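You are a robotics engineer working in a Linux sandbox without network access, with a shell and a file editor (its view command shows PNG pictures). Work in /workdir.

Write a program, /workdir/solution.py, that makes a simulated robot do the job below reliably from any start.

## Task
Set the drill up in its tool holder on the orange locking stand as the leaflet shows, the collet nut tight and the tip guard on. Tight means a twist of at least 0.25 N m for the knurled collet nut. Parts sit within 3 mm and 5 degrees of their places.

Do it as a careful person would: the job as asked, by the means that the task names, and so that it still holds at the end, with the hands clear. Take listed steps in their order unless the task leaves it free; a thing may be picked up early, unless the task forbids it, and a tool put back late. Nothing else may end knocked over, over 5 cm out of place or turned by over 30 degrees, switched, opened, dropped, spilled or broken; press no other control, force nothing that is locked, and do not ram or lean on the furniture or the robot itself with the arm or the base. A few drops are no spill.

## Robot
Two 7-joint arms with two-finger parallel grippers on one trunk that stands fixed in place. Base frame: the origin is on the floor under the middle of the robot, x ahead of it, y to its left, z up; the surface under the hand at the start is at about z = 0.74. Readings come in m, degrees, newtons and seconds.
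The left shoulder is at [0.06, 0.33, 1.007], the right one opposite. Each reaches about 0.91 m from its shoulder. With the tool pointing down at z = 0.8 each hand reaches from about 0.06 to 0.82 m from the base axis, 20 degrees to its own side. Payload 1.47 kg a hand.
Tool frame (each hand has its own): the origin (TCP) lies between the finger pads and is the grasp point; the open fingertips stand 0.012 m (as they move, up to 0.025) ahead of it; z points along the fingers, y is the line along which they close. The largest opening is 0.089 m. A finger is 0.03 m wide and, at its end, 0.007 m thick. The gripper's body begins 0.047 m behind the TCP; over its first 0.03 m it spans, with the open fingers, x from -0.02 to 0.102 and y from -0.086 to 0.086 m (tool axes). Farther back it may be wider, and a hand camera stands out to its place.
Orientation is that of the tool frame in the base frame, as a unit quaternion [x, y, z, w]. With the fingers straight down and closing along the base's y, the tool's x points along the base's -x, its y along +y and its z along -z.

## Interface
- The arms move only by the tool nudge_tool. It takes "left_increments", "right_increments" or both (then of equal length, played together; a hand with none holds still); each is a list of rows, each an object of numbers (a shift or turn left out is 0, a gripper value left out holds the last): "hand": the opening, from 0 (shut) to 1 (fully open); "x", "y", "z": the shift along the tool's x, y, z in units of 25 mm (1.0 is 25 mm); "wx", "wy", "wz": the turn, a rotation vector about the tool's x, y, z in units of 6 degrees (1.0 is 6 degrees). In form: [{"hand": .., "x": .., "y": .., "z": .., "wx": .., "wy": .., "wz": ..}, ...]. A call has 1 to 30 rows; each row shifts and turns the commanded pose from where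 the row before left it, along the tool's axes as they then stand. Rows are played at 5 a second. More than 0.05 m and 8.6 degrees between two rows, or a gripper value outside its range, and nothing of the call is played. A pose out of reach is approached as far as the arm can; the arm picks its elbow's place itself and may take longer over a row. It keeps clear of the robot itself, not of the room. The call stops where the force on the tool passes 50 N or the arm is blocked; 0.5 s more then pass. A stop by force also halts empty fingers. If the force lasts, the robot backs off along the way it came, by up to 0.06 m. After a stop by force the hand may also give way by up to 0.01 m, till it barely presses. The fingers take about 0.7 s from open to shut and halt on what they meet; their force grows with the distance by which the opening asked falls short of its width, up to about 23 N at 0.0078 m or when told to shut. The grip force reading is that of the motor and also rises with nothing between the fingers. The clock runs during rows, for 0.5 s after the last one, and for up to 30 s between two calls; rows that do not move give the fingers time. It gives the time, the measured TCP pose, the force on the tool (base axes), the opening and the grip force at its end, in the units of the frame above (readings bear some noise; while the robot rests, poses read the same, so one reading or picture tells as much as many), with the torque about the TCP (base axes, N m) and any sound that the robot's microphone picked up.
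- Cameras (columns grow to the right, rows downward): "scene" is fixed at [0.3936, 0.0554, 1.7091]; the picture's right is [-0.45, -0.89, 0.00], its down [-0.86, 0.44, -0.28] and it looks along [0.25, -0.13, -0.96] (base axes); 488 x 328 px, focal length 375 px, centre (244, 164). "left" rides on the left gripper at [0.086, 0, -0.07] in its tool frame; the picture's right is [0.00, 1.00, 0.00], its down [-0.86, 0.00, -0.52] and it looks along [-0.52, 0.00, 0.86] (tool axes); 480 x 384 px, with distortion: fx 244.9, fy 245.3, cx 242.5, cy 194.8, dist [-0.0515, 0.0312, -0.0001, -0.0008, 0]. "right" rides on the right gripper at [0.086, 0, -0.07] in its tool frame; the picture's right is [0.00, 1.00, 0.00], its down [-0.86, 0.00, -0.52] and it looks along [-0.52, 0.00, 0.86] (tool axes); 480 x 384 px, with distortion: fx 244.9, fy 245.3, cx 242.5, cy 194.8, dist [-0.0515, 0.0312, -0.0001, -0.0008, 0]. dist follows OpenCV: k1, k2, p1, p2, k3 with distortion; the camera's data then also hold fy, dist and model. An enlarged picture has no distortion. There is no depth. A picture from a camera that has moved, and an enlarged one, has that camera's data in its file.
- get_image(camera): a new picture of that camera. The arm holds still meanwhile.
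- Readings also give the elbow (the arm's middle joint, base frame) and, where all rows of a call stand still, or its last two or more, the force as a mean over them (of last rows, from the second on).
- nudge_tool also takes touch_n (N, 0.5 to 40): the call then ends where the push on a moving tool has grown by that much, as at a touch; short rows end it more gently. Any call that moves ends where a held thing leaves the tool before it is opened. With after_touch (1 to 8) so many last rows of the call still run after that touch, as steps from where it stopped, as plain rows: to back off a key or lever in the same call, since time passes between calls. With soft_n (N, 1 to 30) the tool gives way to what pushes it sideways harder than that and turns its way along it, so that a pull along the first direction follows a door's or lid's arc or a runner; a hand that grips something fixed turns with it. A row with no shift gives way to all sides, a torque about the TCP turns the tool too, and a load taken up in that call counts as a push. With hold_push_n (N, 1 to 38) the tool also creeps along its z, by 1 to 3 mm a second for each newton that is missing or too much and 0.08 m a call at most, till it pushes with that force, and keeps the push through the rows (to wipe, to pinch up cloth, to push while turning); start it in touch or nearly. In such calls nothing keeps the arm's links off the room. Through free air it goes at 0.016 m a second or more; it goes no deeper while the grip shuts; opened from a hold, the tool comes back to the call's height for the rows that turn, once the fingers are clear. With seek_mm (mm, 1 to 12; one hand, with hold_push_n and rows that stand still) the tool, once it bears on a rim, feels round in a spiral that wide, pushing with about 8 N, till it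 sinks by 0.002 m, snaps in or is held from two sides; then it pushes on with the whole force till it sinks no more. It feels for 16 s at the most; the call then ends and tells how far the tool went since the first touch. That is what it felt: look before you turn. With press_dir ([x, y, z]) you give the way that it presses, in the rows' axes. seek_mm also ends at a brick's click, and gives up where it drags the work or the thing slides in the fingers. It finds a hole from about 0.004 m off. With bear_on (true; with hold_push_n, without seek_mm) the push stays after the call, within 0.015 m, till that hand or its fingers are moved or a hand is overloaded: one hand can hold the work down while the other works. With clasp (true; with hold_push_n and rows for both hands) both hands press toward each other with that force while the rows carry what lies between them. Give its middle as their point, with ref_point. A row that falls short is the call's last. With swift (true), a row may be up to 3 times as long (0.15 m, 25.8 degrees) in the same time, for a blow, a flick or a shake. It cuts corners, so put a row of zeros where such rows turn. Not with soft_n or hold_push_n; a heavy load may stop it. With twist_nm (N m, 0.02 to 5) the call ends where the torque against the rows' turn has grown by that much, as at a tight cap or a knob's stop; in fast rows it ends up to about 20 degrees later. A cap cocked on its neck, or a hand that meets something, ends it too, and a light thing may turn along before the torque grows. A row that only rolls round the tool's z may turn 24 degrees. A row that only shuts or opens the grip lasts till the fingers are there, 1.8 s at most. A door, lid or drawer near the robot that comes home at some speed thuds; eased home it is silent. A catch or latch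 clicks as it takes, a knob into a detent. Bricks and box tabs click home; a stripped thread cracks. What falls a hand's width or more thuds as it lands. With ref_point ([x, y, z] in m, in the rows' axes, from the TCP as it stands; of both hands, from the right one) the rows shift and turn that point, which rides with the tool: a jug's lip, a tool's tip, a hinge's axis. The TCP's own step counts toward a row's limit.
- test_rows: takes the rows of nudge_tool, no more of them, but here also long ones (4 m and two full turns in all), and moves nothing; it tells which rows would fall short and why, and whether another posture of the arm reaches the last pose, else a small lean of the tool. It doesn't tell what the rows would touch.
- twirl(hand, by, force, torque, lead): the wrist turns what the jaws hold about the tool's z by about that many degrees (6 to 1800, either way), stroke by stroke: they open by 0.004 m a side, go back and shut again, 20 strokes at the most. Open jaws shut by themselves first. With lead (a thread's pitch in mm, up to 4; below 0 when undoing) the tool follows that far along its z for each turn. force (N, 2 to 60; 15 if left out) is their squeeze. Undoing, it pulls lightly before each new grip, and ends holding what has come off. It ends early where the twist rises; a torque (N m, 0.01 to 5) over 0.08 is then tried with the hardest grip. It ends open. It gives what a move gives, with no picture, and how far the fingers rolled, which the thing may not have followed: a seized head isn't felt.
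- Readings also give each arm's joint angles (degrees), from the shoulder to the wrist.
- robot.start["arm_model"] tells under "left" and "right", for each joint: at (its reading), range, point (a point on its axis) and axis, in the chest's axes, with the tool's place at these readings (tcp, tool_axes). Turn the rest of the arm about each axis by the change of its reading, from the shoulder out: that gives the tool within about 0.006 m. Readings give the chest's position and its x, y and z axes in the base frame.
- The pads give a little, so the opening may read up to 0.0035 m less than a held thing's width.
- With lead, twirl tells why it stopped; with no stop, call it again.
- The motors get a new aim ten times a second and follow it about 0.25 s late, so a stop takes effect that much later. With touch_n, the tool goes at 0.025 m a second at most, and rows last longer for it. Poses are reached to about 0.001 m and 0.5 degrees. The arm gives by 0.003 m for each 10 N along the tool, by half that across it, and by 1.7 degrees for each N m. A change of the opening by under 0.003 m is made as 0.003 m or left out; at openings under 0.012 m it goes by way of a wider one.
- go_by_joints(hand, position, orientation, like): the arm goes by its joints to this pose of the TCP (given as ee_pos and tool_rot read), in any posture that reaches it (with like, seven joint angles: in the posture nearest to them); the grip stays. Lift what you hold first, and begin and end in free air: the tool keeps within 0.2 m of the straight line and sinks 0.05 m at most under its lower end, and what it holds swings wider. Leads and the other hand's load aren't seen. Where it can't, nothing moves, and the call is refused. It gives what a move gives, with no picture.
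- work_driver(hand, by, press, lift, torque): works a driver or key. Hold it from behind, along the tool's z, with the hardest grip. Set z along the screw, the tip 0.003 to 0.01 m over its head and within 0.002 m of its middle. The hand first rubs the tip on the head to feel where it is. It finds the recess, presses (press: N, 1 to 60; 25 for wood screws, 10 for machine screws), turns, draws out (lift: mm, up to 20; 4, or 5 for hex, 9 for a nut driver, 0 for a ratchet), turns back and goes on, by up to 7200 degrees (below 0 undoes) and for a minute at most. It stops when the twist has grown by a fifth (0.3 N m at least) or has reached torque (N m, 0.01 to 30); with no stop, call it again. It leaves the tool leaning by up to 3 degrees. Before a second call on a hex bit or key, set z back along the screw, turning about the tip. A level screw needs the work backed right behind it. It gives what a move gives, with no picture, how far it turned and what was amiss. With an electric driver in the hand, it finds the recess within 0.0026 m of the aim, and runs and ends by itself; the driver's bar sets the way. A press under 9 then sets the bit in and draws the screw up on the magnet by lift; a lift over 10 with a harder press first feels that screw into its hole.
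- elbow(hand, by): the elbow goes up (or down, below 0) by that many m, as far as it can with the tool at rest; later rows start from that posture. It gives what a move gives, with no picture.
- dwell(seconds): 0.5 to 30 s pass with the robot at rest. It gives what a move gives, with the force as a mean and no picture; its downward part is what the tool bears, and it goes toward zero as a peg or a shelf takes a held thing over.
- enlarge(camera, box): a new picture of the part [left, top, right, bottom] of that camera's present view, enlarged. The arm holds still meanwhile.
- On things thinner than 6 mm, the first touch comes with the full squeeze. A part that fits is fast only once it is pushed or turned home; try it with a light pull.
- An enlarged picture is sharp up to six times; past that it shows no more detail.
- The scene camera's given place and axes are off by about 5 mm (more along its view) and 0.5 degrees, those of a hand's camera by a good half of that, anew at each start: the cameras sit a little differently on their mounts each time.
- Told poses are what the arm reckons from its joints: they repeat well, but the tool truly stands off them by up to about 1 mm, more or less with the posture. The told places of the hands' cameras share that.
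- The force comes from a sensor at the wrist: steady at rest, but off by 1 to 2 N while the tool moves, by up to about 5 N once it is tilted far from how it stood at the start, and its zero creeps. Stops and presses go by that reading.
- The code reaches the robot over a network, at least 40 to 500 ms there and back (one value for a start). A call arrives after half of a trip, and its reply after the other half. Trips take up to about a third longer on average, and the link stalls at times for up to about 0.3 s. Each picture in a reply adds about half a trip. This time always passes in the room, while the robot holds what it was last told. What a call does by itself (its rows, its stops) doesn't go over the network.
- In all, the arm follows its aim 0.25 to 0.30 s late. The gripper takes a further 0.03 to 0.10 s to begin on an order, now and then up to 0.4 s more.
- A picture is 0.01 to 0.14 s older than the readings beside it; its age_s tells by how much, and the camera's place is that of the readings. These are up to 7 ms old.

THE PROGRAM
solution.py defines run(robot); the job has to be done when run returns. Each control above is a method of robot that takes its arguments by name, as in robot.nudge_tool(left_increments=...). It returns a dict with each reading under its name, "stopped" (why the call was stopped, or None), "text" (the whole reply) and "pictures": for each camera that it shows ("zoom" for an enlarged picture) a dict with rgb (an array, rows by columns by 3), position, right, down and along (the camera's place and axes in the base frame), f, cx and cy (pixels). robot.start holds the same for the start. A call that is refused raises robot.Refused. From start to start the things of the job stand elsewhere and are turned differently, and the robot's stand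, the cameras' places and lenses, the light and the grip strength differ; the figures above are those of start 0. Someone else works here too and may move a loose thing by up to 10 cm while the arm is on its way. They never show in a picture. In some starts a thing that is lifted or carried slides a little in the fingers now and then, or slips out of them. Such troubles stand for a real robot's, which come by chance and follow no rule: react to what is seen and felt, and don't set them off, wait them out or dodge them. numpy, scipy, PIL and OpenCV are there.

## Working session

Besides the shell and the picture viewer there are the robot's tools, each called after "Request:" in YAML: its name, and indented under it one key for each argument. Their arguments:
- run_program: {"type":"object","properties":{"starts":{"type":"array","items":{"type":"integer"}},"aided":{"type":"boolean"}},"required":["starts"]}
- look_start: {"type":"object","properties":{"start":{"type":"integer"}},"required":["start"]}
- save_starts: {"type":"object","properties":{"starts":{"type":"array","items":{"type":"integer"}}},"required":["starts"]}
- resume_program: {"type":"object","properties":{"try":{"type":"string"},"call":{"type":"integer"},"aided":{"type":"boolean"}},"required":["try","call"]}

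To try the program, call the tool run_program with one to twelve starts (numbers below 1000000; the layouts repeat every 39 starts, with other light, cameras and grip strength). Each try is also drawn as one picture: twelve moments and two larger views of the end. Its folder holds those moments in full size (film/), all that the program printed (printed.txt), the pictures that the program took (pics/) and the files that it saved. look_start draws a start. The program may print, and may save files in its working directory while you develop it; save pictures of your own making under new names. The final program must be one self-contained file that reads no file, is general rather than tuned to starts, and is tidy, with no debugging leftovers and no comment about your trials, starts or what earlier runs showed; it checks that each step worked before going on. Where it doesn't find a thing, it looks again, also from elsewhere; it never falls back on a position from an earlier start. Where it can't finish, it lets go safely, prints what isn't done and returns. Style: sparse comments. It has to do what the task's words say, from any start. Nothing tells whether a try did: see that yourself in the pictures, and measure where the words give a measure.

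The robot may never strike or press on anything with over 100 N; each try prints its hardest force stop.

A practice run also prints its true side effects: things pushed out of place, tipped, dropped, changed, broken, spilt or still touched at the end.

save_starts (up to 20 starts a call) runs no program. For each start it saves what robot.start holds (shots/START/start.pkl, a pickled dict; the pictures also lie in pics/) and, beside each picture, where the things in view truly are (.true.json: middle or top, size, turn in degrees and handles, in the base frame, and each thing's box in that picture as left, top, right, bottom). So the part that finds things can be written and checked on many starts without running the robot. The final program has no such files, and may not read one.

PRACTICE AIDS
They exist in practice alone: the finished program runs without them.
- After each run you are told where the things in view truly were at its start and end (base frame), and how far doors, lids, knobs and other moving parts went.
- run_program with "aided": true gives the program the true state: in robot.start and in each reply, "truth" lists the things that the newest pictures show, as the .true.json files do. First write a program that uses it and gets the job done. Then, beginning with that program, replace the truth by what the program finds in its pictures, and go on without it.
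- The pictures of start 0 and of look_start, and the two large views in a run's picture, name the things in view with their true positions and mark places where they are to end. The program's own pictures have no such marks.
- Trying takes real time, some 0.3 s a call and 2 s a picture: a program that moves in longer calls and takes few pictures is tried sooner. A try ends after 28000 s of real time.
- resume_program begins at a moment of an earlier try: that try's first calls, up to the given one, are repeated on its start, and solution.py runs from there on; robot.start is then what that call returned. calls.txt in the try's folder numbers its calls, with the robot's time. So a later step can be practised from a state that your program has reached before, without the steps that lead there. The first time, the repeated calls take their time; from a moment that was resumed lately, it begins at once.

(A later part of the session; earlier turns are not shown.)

View /workdir/v/a.png

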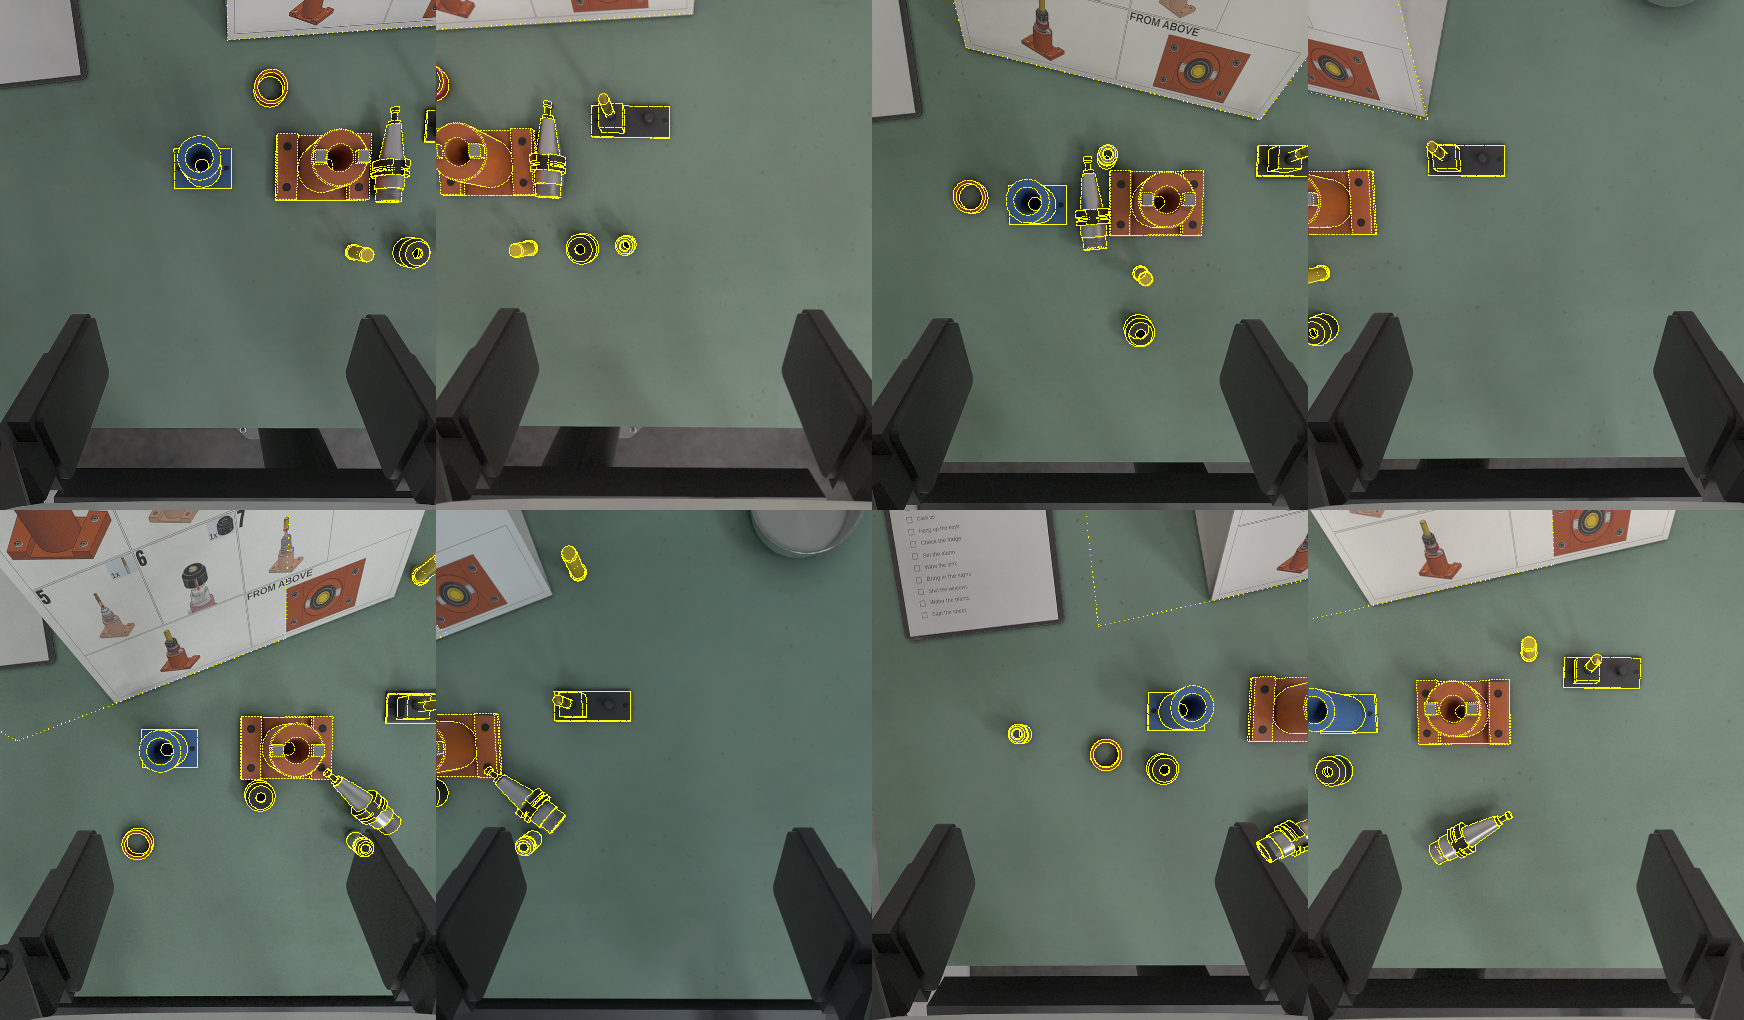

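```bash
cd /workdir && wc -l src/*.py && cat src/a_geometry.py src/b_shapes.py
```

```text
   72 src/a_geometry.py
  196 src/b_shapes.py
  277 src/c_vision.py
  248 src/d_arm.py
  184 src/e_plan.py
  472 src/f_job.py
 1449 total
"""Sets a drill up in its tool holder on the orange locking stand.

Lengths are in mm and angles in degrees; poses are 4x4 matrices in the base frame.
"""
import itertools
from dataclasses import dataclass
from functools import lru_cache

import cv2
import numpy as np
from scipy import ndimage
from scipy.spatial.transform import Rotation

X, Y, Z = np.eye(3)
TABLE = 740.0
HANDS = ("left", "right")


# ---------------------------------------------------------------- geometry

def unit(v):
    return v / np.maximum(np.linalg.norm(v, axis=-1, keepdims=True), 1e-9)


def shift(offset):
    offset = np.asarray(offset, float)
    pose = np.tile(np.eye(4), offset.shape[:-1] + (1, 1))
    pose[..., :3, 3] = offset
    return pose


def turn(axis, degrees):
    vector = np.radians(np.asarray(degrees, float))[..., None] * axis
    pose = np.tile(np.eye(4), vector.shape[:-1] + (1, 1))
    pose[..., :3, :3] = Rotation.from_rotvec(vector.reshape(-1, 3)).as_matrix().reshape(vector.shape + (3,))
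    return pose


def turn_about(point, axis, degrees):
    return shift(point) @ turn(axis, degrees) @ shift(-np.asarray(point))


def halfway(a, b):
    pose = shift((a[:3, 3] + b[:3, 3]) / 2)
    pose[:3, :3] = Rotation.from_matrix([a[:3, :3], b[:3, :3]]).mean().as_matrix()
    return pose


def carry(pose, points):
    moved = np.atleast_2d(points) @ np.swapaxes(pose[..., :3, :3], -1, -2) + pose[..., None, :3, 3]
    return moved[..., 0, :] if np.ndim(points) == 1 else moved


def angle(a, b):
    return np.degrees(np.arccos(np.clip(np.sum(unit(a) * unit(b), -1), -1, 1)))


def steps(low, high, step):
    return np.linspace(low, high, int(np.ceil(abs(high - low) / step)) + 1)


def middles(count):
    return (np.arange(count) + 0.5) / count


def lattice(*axes):
    return np.stack(np.meshgrid(*axes, indexing="ij"), -1).reshape(-1, len(axes))


inverse = np.linalg.inv


# ---------------------------------------------------------------- shapes

ANY, GREEN, ORANGE, RED, YELLOW, BLUE, DARK, STEEL, WHITE = range(9)


def box_distance(points, low, high):
    x, y, z = np.moveaxis(np.abs(points - (low + high) / 2) - (high - low) / 2, -1, 0)
    outside = np.sqrt(np.maximum(x, 0) ** 2 + np.maximum(y, 0) ** 2 + np.maximum(z, 0) ** 2)
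    return outside + np.minimum(np.maximum(np.maximum(x, y), z), 0)


class Shape:
    """A solid of revolution about z, with boxes added to it and cut out of it.

    profile: (r, z, colour of the face that begins there), anticlockwise.
    boxes, cuts: (corner, opposite corner, colour). marks: polylines that show as edges.
    """
    CELL, MARGIN = 0.25, 60

    def __init__(self, profile=(), boxes=(), cuts=(), marks=()):
        self.profile = np.array(profile, float).reshape(-1, 3)
        self.boxes, self.cuts = ([(np.minimum(a, b), np.maximum(a, b), colour) for a, b, colour in listed]
                                 for listed in (boxes, cuts))
        self.faces = [(a[:2], b[:2], int(a[2])) for a, b in zip(self.profile, np.roll(self.profile, -1, 0))
                      if a[0] or b[0]]
        self.lines = [pair for mark in marks for pair in zip(np.array(mark, float), np.array(mark[1:], float))]
        corners = [(s * r, s * r, z) for r, z, _ in self.profile for s in (-1, 1)]
        for low, high, colour in self.boxes:
            box = lattice(*zip(low, high))
            corners += list(box)
            if colour != ANY:
                self.lines += [(a, b) for a, b in itertools.combinations(box, 2) if np.count_nonzero(a - b) == 1]
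        corners += [end for line in self.lines for end in line]
        self.low, self.high = np.min(corners, 0), np.max(corners, 0)
        self.corners = lattice(*zip(self.low, self.high))
        self.middle = (self.low + self.high) / 2
        self.radius = np.linalg.norm(self.high - self.middle)
        if self.faces:
            self._tabulate()

    def _tabulate(self):
        self.origin = np.array([0, self.profile[:, 1].min() - self.MARGIN])
        size = (self.profile[:, :2].max(0) + self.MARGIN - self.origin) / self.CELL
        solid = np.zeros(size[::-1].astype(int), np.uint8)
        cv2.fillPoly(solid, [np.round((self.profile[:, :2] - self.origin) / self.CELL).astype(np.int32)], 1)
        inside, outside = (cv2.distanceTransform(m, cv2.DIST_L2, cv2.DIST_MASK_PRECISE) for m in (solid, 1 - solid))
        self.table = (outside - np.maximum(inside - 1, 0)) * self.CELL

    def distance(self, points):
        """Signed distance of points in the shape's own frame from its surface."""
        nearest = np.full(points.shape[:-1], 1e3)
        if self.faces:
            column = np.hypot(points[..., 0], points[..., 1]) / self.CELL + 0.5
            row = (points[..., 2] - self.origin[1]) / self.CELL + 0.5
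            nearest = self.table[np.clip(row, 0, self.table.shape[0] - 1).astype(int),
                                 np.minimum(column, self.table.shape[1] - 1).astype(int)]
        for low, high, _ in self.cuts:
            nearest = np.maximum(nearest, -box_distance(points, low, high))
        for low, high, _ in self.boxes:
            nearest = np.minimum(nearest, box_distance(points, low, high))
        return nearest

    def edges(self, eye, spacing):
        """Points and directions of the rims, outlines and box edges as seen from eye."""
        points, directions, lines = [], [], list(self.lines)
        for r, z, _ in self.profile[self.profile[:, 0] > 0]:
            phi = 2 * np.pi * middles(int(2 * np.pi * r / spacing) + 4)
            ring = np.stack([np.cos(phi), np.sin(phi), 0 * phi], -1)
            points.append(r * ring + z * Z)
            directions.append(np.cross(Z, ring))
        for a, b, _ in self.faces:
            across, up = b[1] - a[1], a[0] - b[0]
            reach, offset = across * np.hypot(eye[0], eye[1]), across * a[0] + up * (a[1] - eye[2])
            if across > 0 and abs(offset) < reach:
                for phi in np.arctan2(eye[1], eye[0]) + np.arccos(offset / reach) * np.array([-1, 1]):
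                    lines.append([np.array([r * np.cos(phi), r * np.sin(phi), z]) for r, z in (a, b)])
        for a, b in lines:
            along = middles(int(np.linalg.norm(b - a) / spacing) + 1)[:, None]
            points.append(a + along * (b - a))
            directions.append(unit(b - a) + 0 * along)
        points, directions = np.vstack(points), np.vstack(directions)
        bare = np.abs(self.distance(points)) < 0.6 if self.faces or self.boxes else slice(None)
        return points[bare], directions[bare]

    @lru_cache(maxsize=None)
    def skin(self, spacing):
        """Points, normals and colours spread over the surface."""
        patches = []
        for a, b, colour in self.faces:
            across, up = unit(np.array([b[1] - a[1], a[0] - b[0]]))
            for r, z in a + middles(int(np.linalg.norm(b - a) / spacing + 0.7) or 1)[:, None] * (b - a):
                phi = 2 * np.pi * middles(int(2 * np.pi * r / spacing) + 2)
                ring = np.stack([np.cos(phi), np.sin(phi), 0 * phi], -1)
                patches.append((r * ring + z * Z, across * ring + up * Z, colour))
        for (low, high, colour), axis, side in itertools.product(self.boxes, range(3), (0, 1)):
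            spans = [a + (b - a) * middles(int((b - a) / spacing) + 1) for a, b in zip(low, high)]
            spans[axis] = [(low, high)[side][axis]]
            patches.append((lattice(*spans), np.eye(3)[axis] * (2 * side - 1), colour))
        points = np.vstack([p for p, _, _ in patches])
        normals = np.vstack([n + 0 * p for p, n, _ in patches])
        colours = np.concatenate([np.full(len(p), c) for p, _, c in patches])
        bare = np.abs(self.distance(points + normals) - 1) < 0.7
        return points[bare], normals[bare], colours[bare]


@dataclass
class Thing:
    shape: Shape
    pose: np.ndarray

    @property
    def middle(self):
        return carry(self.pose, self.shape.middle)

    def distance(self, points):
        return self.shape.distance((points - self.pose[:3, 3]) @ self.pose[:3, :3])

    def moved(self, motion):
        return Thing(self.shape, motion @ self.pose)


def clearance(points, things, reach=60):
    """Distance of each point from the nearest of the things, up to about reach."""
    flat = points.reshape(-1, 3)
    nearest = np.full(len(flat), float(reach))
    for thing in things:
        corners = carry(thing.pose, thing.shape.corners)
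        near = np.arange(len(flat))
        for axis, low, high in zip(range(3), corners.min(0) - reach, corners.max(0) + reach):
            along = flat[near, axis]
            near = near[(along > low) & (along < high)]
        if len(near):
            nearest[near] = np.minimum(nearest[near], thing.distance(flat[near]))
    return nearest.reshape(points.shape[:-1])


def in_sight(points, eye, things):
    along = np.concatenate([np.geomspace(1, 40, 22), np.arange(45, 220, 5)])
    rays = eye - points
    lengths = np.linalg.norm(rays, axis=1, keepdims=True)
    probes = points[:, None] + unit(rays)[:, None] * np.minimum(along, lengths - 20)[..., None]
    return (clearance(probes, things, reach=1) > -0.4).all(1) & (points[:, 2] > TABLE - 5)


def mirrored(*boxes):
    flip = np.array([1, -1, 1])
    return [(np.array(a) * f, np.array(b) * f, colour) for a, b, colour in boxes for f in (1, flip)]


STAND = Shape([(0, 4, ANY), (34, 4, ORANGE), (34, 75.7, ORANGE), (32.7, 77, ORANGE), (16.5, 77, ANY), (9, 25, ANY),
               (0, 25, ANY)],
              [((-45, -65, 0), (45, 65, 4), ORANGE)]
              + mirrored(((-45, 37, 4), (45, 65, 14), ORANGE), ((-7.3, 18.5, 77), (7.3, 31.8, 86), STEEL)))
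OTHER_STAND = Shape([(0, 4, ANY), (26, 4, BLUE), (26, 78, BLUE), (16.7, 78, ANY), (9, 25, ANY), (0, 25, ANY)],
                    [((-27.5, -41, 0), (27.5, 41, 4), BLUE)])
RACK = Shape(boxes=[((-21, -79, 0), (21, 30, 3), DARK), ((-15.5, -15.5, 3), (15.5, 15.5, 29), DARK),
                    ((-4.5, -54.5, 3), (4.5, -45.5, 20), ANY)])
LEAFLET = Shape(boxes=[((0, -210, 0), (0.5, 210, 297), WHITE), ((0.5, -209, 0), (175, 209, 296), ANY)])
HOLDER = Shape([(0, -71, DARK), (5.5, -71, DARK), (5.5, -66, DARK), (3.5, -64, DARK), (3.5, -53, DARK),
                (7, -53, DARK), (7, -48.4, ANY), (8.8, -48.4, STEEL), (15.9, 0, DARK), (23, 0, DARK),
                (23, 9, DARK), (19, 11, DARK), (19, 13, DARK), (23, 15, DARK), (23, 20, DARK),
                (18, 20, STEEL), (18, 37, STEEL), (16, 37, STEEL), (16, 54, STEEL), (14.2, 54, ANY),
                (13.1, 52.8, ANY), (13.1, 26, ANY), (0, 26, ANY)],
               cuts=mirrored(((-8, 18, -1), (8, 30, 21), ANY)),
               marks=[[(x, 18 * s, z), (x, 21.5 * s, z), (x, 21.5 * s, end)]
                      for x in (-8, 8) for s in (-1, 1) for z, end in ((0, 9), (20, 15))])
RING = Shape([(18.3, 0, RED), (22.6, 0, RED), (22.6, 12, RED), (18.3, 12, RED)])
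COLLET = Shape([(6, 0, STEEL), (11.5, 0, ANY), (13, 3, STEEL), (13, 27, ANY), (11.5, 27, ANY), (11.5, 30, ANY),
                (13, 30, STEEL), (13, 35.7, STEEL), (10.6, 40, STEEL), (7.3, 40, ANY), (6.1, 38.5, ANY)])
DRILL = Shape([(0, 0, ANY), (6, 0, ANY), (6, 45.5, YELLOW), (6, 81.5, YELLOW), (0, 85, ANY)])
NUT = Shape([(16.3, 0, DARK), (21.4, 0, DARK), (21.4, 18.5, DARK), (17, 26, DARK), (7, 26, DARK), (7, 22, DARK),
             (16.3, 22, DARK)])
GUARD = Shape([(7, 0, YELLOW), (11.5, 0, YELLOW), (11.5, 3, YELLOW), (9.5, 3, YELLOW), (9.5, 46.2, YELLOW),
               (8.4, 48, ANY), (0, 48, ANY), (0, 45, ANY), (7, 45, ANY)])


@dataclass(eq=False)
class Part:
    name: str
    shape: Shape
    seat: float       # height of its origin over the table once it is in place
    width: float
    band: tuple       # the stretch of its axis where the pads can hold it
    push: float       # N
    fall: float = 0   # how far it may slide home by its own weight


PARTS = (Part("tool holder", HOLDER, 78, 46, (0, 20), 8),
         Part("marking ring", RING, 98, 45.5, (0, 12), 5, fall=2),
         Part("collet", COLLET, 104, 26, (3, 35), 5, fall=8),
         Part("drill", DRILL, 104, 12, (0, 80), 5),
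         Part("collet nut", NUT, 128, 42.6, (0, 18), 4),
         Part("tip guard", GUARD, 148, 19, (5, 48), 4))
NUT_TRAVEL, NUT_LEAD, NUT_TORQUE = 6, 1.5, 0.4
```

```bash
cd /workdir && cat src/c_vision.py
```

```text
# ---------------------------------------------------------------- vision

WORK_AREA = ((280, 960), (-620, 620))
SURE, DOUBTFUL = 0.33, 0.18


def mosaic(tiles):
    """One evenly exposed picture from overlapping enlargements of the same view."""
    focal = tiles[0]["f"]
    spans = [(np.array([(0, 0), t["rgb"].shape[1::-1]]) - (t["cx"], t["cy"])) * focal / t["f"] for t in tiles]
    low, high = np.min(spans, (0, 1)), np.max(spans, (0, 1))
    size = tuple(int(n) for n in high - low)
    whole, filled = np.zeros(size[::-1] + (3,), np.float32), np.zeros(size[::-1], bool)
    for tile, span in zip(tiles, spans):
        scale = focal / tile["f"]
        warp = np.c_[scale * np.eye(2), span[0] - low + (scale - 1) / 2]
        part = cv2.warpAffine(tile["rgb"].astype(np.float32), warp, size, borderMode=cv2.BORDER_REPLICATE)
        covered = cv2.warpAffine(np.ones(tile["rgb"].shape[:2], np.float32), warp, size) > 0.5
        shared = covered & filled
        if shared.any():
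            part *= np.median((whole[shared].sum(1) + 3) / (part[shared].sum(1) + 3))
        whole[covered & ~filled] = part[covered & ~filled]
        filled |= covered
    nearest = ndimage.distance_transform_edt(~filled, return_distances=False, return_indices=True)
    return dict(tiles[0], rgb=whole[tuple(nearest)], cx=-low[0], cy=-low[1])


def table_tint(rgb):
    logs = np.log(cv2.blur(rgb.astype(np.float32), (5, 5))[::4, ::4].reshape(-1, 3) + 3)
    red, blue = (logs[:, ::2] - logs[:, 1:2]).T
    green = (red < -0.08) & (blue < 0.03) & (blue > -0.5)
    return np.array([np.median(red[green]), np.median(blue[green])])


class View:
    """An undistorted picture, its camera's pose (x right, y down) and the fingers that stand before it."""

    def __init__(self, picture, pose, tint, blockers=()):
        self.rgb = picture["rgb"].astype(np.float32)
        self.focal = picture["f"]
        self.centre = np.array([picture["cx"], picture["cy"]]) - 0.5
        self.size = np.array(self.rgb.shape[1::-1])
        self.pose, self.eye, self.blockers = pose, pose[:3, 3], list(blockers)
        self.colours = self._classify(tint)
        self.fields = {}

    def _classify(self, tint):
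        """Marks the pixels of each colour, judged against the table top."""
        logs = np.log(cv2.GaussianBlur(self.rgb, (0, 0), 1) + 3)
        red, blue = np.moveaxis(logs[..., ::2] - logs[..., 1:2] - tint, 2, 0)
        green, light = np.hypot(red, blue) < 0.08, logs.mean(2)
        light -= np.median(light[green] if green.mean() > 0.01 else light)
        grey = (red > 0.09) & (red < 0.55) & (blue > -0.05) & (blue < 0.35)
        free = np.ones(green.shape, np.uint8)
        for thing in self.blockers:
            for low, high, _ in thing.shape.boxes:
                corners = self.project(carry(thing.pose, lattice(*zip(low, high))))
                cv2.fillConvexPoly(free, cv2.convexHull(corners.astype(np.int32)), 0)
        classes = {ANY: free > 0, GREEN: green,
                   ORANGE: (red > 0.7) & (blue < -0.05),
                   RED: (red > 0.8) & (blue > -0.05),
                   YELLOW: (red > 0.2) & (red < 0.7) & (blue < -0.45),
                   BLUE: (red < 0) & (blue > 0.35),
                   DARK: (light < -0.6) & (red > 0) & (red < 0.65) & (abs(blue - 0.1) < 0.3),
                   STEEL: grey & (light > -0.6),
                   WHITE: grey & (light > 0.2)}
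        return np.stack([classes[colour] & classes[ANY] for colour in sorted(classes)], -1)

    def project(self, points):
        local = (points - self.eye) @ self.pose[:3, :3]
        return self.centre + self.focal * local[..., :2] / np.maximum(local[..., 2:], 1)

    def holds(self, pixels):
        u, v = pixels[..., 0], pixels[..., 1]
        return (u > 1) & (v > 1) & (u < self.size[0] - 2) & (v < self.size[1] - 2)

    def index(self, pixels):
        index = np.clip(pixels + 0.5, 0, self.size - 1).astype(int)
        return index[..., 1], index[..., 0]

    def shows(self, points, colours):
        """Which points lie in the free part of the picture, and which of those have the colour given."""
        pixels = self.project(points)
        row, column = self.index(pixels)
        inside = self.holds(pixels) & self.colours[row, column, ANY]
        return inside, inside & self.colours[row, column, colours]

    def field(self, blur):
        """Edge strength, 0 to 1, as a complex number with twice the angle of the edge's normal."""
        blur = max(1.0, round(2 * blur) / 2)
        if blur not in self.fields:
            dy, dx = np.gradient(cv2.GaussianBlur(self.rgb, (0, 0), blur), axis=(0, 1))
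            energy = (dx * dx + dy * dy).sum(2)
            floor = 8 * np.percentile(energy[::4, ::4], 35) + 0.05 / blur ** 2
            scale = 1.5 / (energy + 2 * cv2.GaussianBlur(energy, (0, 0), 2.5 * blur) + floor)
            self.fields[blur] = (((dx + 1j * dy) ** 2).sum(2) * scale).astype(np.complex64)
        return self.fields[blur]


class Outline:
    """The edges of things that one view should show, and how motions of the things would shift them."""

    def __init__(self, things, view, others, motions):
        points, directions = [], []
        for thing in things:
            spacing = max(1.5, thing.shape.radius / 40)
            own = thing.shape.edges(carry(inverse(thing.pose), view.eye), spacing)
            points.append(carry(thing.pose, own[0]))
            directions.append(own[1] @ thing.pose[:3, :3].T)
        points, directions = np.vstack(points), np.vstack(directions)
        seen = view.holds(view.project(points))
        seen[seen] = in_sight(points[seen], view.eye, [*things, *others, *view.blockers])
        self.view, self.points = view, points[seen]
        self.pixels = view.project(self.points)
        self.normals = unit(view.project(self.points + 0.1 * directions[seen]) - self.pixels) @ [[0, 1], [-1, 0]]
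        self.phases = (self.normals @ [1, -1j]) ** 2
        self.scale = view.focal / np.linalg.norm(things[0].middle - view.eye)
        self.flow = np.stack([view.project(carry(m(0.1), self.points)) - self.pixels for m in motions]) / 0.1
        self.slopes = np.sum(self.flow * self.normals, -1) / self.scale

    def response(self, offsets, blur):
        return (self.view.field(blur * self.scale)[self.view.index(self.pixels + offsets)] * self.phases).real


def slide(axis):
    return lambda amount: shift(axis * amount)


def swing(point, axis):
    return lambda amount: turn_about(point, axis, amount)


def combine(motions, amounts):
    return np.linalg.multi_dot([np.eye(4)] + [motion(amount) for motion, amount in zip(motions, amounts)])


def fit_edges(things, views, motions, spans, others=(), sigmas=None):
    """The motion of the things that lays their edges best on the views, and the share of edges then matched."""
    spans = np.array(spans, float)
    sigmas = 2 * np.maximum(spans, 1) if sigmas is None else np.array(sigmas, float)
    amounts = np.zeros(len(motions))

    def outlines():
        placed = [thing.moved(combine(motions, amounts)) for thing in things]
        return [o for o in (Outline(placed, view, others, motions) for view in views) if len(o.points) > 5]

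    found = outlines()
    if not found:
        return np.eye(4), 0.0
    travels = 2 * spans * np.sqrt(np.mean(np.hstack([o.slopes for o in found]) ** 2, 1))
    step = max(0.6, (np.prod(np.maximum(travels, 1)) / 3000) ** (1 / max(1, np.count_nonzero(spans))))
    tries = lattice(*[np.linspace(-s, s, 2 * int(t / step / 2 + 0.5) + 1) if t > step else [0]
                      for s, t in zip(spans, travels)])
    scores = sum(np.concatenate([o.response(np.tensordot(chunk, o.flow, 1), step).sum(1)
                                 for chunk in np.array_split(tries, 1 + len(tries) // 500)]) for o in found)
    amounts = tries[np.argmax(scores / sum(len(o.points) for o in found) - 0.01 * np.sum((tries / sigmas) ** 2, 1))]

    offsets = steps(-3, 3, 0.1)[:, None]
    for window in (1.2 * step, 0.5):
        found = outlines()
        if not found:
            return np.eye(4), 0.0
        slopes = np.hstack([o.slopes for o in found]).T
        strength = np.hstack([o.response(offsets[..., None] * o.normals * o.scale, window / 2) for o in found])
        change = np.zeros(len(motions))
        for _ in range(12):
            pull = np.maximum(strength, 0) ** 3 * np.exp(-0.5 * ((offsets - slopes @ change) / window) ** 2)
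            weights = pull.sum(0) / (pull.sum(0) + 1)
            targets = (pull * offsets).sum(0) / (pull.sum(0) + 1e-9)
            change = np.linalg.solve(slopes.T * weights @ slopes + np.diag(sigmas ** -2),
                                     slopes.T @ (weights * targets) - amounts / sigmas ** 2)
        amounts = amounts + change
    near = np.abs(offsets - slopes @ change) < 0.35
    return combine(motions, amounts), float(np.mean(np.where(near, strength, -1).max(0).clip(-0.3, 1)))


def painted(shape):
    points, normals, colours = shape.skin(shape.radius / 12)
    return points[colours != ANY], normals[colours != ANY], colours[colours != ANY]


def telling(normals, colours, rays):
    """How much each patch tells when seen along the rays. Steel that mirrors the table tells nothing."""
    facing = np.maximum(np.sum(normals * rays, -1), 0)
    return facing * ((colours != STEEL) | (2 * facing * normals[:, 2] > rays[..., 2] + 0.1))


def colour_match(thing, view, others):
    """The share of the thing's visible surface that has its colour, and the share of it that is in view."""
    points, normals, colours = painted(thing.shape)
    points, normals = carry(thing.pose, points), normals @ thing.pose[:3, :3].T
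    facing = telling(normals, colours, unit(view.eye - points)) * in_sight(points, view.eye, [thing])
    clear = facing * in_sight(points, view.eye, others)
    inside, right = view.shows(points, colours)
    return clear @ right / max(clear @ inside, 1e-6), clear @ inside / max(facing.sum(), 1e-6)


def blending(thing, view):
    """The share of a band round the thing's outline that has the thing's own colour."""
    pixels = view.project(carry(thing.pose, thing.shape.skin(thing.shape.radius / 12)[0]))
    hull = np.zeros(view.size[::-1], np.uint8)
    cv2.fillConvexPoly(hull, cv2.convexHull(pixels.astype(np.int32)), 1)
    apart = cv2.distanceTransform(1 - hull, cv2.DIST_L2, 3) * np.linalg.norm(thing.middle - view.eye) / view.focal
    band = view.colours[(apart > 2.5) & (apart < 7)]
    return band[:, np.bincount(painted(thing.shape)[2]).argmax()].sum() / max(band[:, ANY].sum(), 1)


def colour_peaks(shape, rest, spins, view):
    """Poses on the table, best first, at which the shape's colours show and its surroundings differ."""
    step = np.clip(shape.radius / 12, 3, 10)
    points, normals, colours = painted(shape)
    main, shuffle = np.bincount(colours).argmax(), np.random.default_rng(0).permutation
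    thing, points, normals = Thing(shape, rest), carry(rest, points), normals @ rest[:3, :3].T
    upper = normals[:, 2] > np.where(colours == STEEL, 0.6, -0.2)
    upper = shuffle(np.flatnonzero(upper & in_sight(points + normals, points + 500 * Z, [thing])))
    halo = (points[::3, None] + 2 * step * turn(Z, np.arange(0, 360, 45))[:, :3, 0]).reshape(-1, 3)
    halo[:, 2] = TABLE
    halo = shuffle(halo[clearance(halo[:, None] + steps(0, 90, 6)[:, None] * Z, [thing]).min(1) > step])
    grid = lattice(steps(*WORK_AREA[0], step), steps(*WORK_AREA[1], step), [0])
    apart = ndimage.distance_transform_edt(~ndimage.binary_erosion(view.colours[..., main]))
    reach = (shape.radius / 2 + 20) * view.focal / (view.eye[2] - TABLE)
    grid, peaks = grid[apart[view.index(view.project(grid + TABLE * Z))] < reach], []
    for spin in turn(Z, spins):
        cells = grid
        for count, keep in ((16, 1000), (160, 6000 // len(spins) // 4)):
            chosen = upper[:count]
            rays = unit(view.eye - cells - thing.middle)[:, None]
            weights = telling(carry(spin, normals[chosen]), colours[chosen], rays)
            inside, right = view.shows(cells[:, None] + carry(spin, points[chosen]), colours[chosen])
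            scores = (weights * right).sum(1) / ((weights * inside).sum(1) + 0.3 * weights.sum(1) + 1e-6)
            around, same = view.shows(cells[:, None] + carry(spin, halo[:count]), main)
            scores -= (same.sum(1) + 0.5) / (around.sum(1) + 1)
            best = np.argsort(-scores)[:keep]
            cells, scores = cells[best], scores[best]
        peaks += [(score, shift(cell) @ spin @ rest) for score, cell in zip(scores, cells) if score > 0]
    return [pose for _, pose in sorted(peaks, key=lambda peak: -peak[0])]


def sureness_of(thing, edges, view, others):
    colour, visible = colour_match(thing, view, others)
    return max(edges, 0) * min(1.0, colour / 0.75) ** 2 * min(1.0, visible / 0.6) ** 0.5


def refine(thing, view, others, span):
    """The thing moved along the table to where the view shows it, and how sure that is."""
    motions, spans = [slide(X), slide(Y)], [span, span]
    if abs(thing.pose[2, 2]) < 0.99 or thing.shape.boxes:
        motions.append(swing(thing.middle, Z))
        spans.append(np.degrees(span / thing.shape.radius) + 2)
    motion, edges = fit_edges([thing], [view], motions, spans, others)
    thing = thing.moved(motion)
    return thing, sureness_of(thing, edges, view, others) * min(1.0, 1.15 - blending(thing, view))


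def search(shape, rest, spins, view, others, doubts=()):
    """The likeliest place of a shape in the view, and how sure that is. doubts: places that deceived before."""
    def clashes(pose, depth):
        gaps = clearance(carry(pose, skin), others)
        return gaps.min() < -depth or np.mean(gaps < 1) > 0.4

    best, tried, skin = (None, 0.0), [], shape.skin(shape.radius / 5)[0]
    for pose in colour_peaks(shape, rest, spins, view):
        points = carry(pose, skin)
        if any(np.linalg.norm(points - old, axis=1).mean() < shape.radius / 4 for old in tried):
            continue
        if clashes(pose, 10) or not in_sight(points[::5], view.eye, others).any():
            continue
        tried.append(points)
        thing, sureness = refine(Thing(shape, pose), view, others, max(7, shape.radius / 8))
        sureness *= 0.5 ** sum(np.linalg.norm(thing.middle - doubt) < 15 for doubt in doubts)
        if sureness > best[1] and not clashes(thing.pose, 7):
            best = thing, sureness
        if len(tried) * best[1] > 1 and best[1] > SURE or len(tried) == 12:
            break
    return best
```

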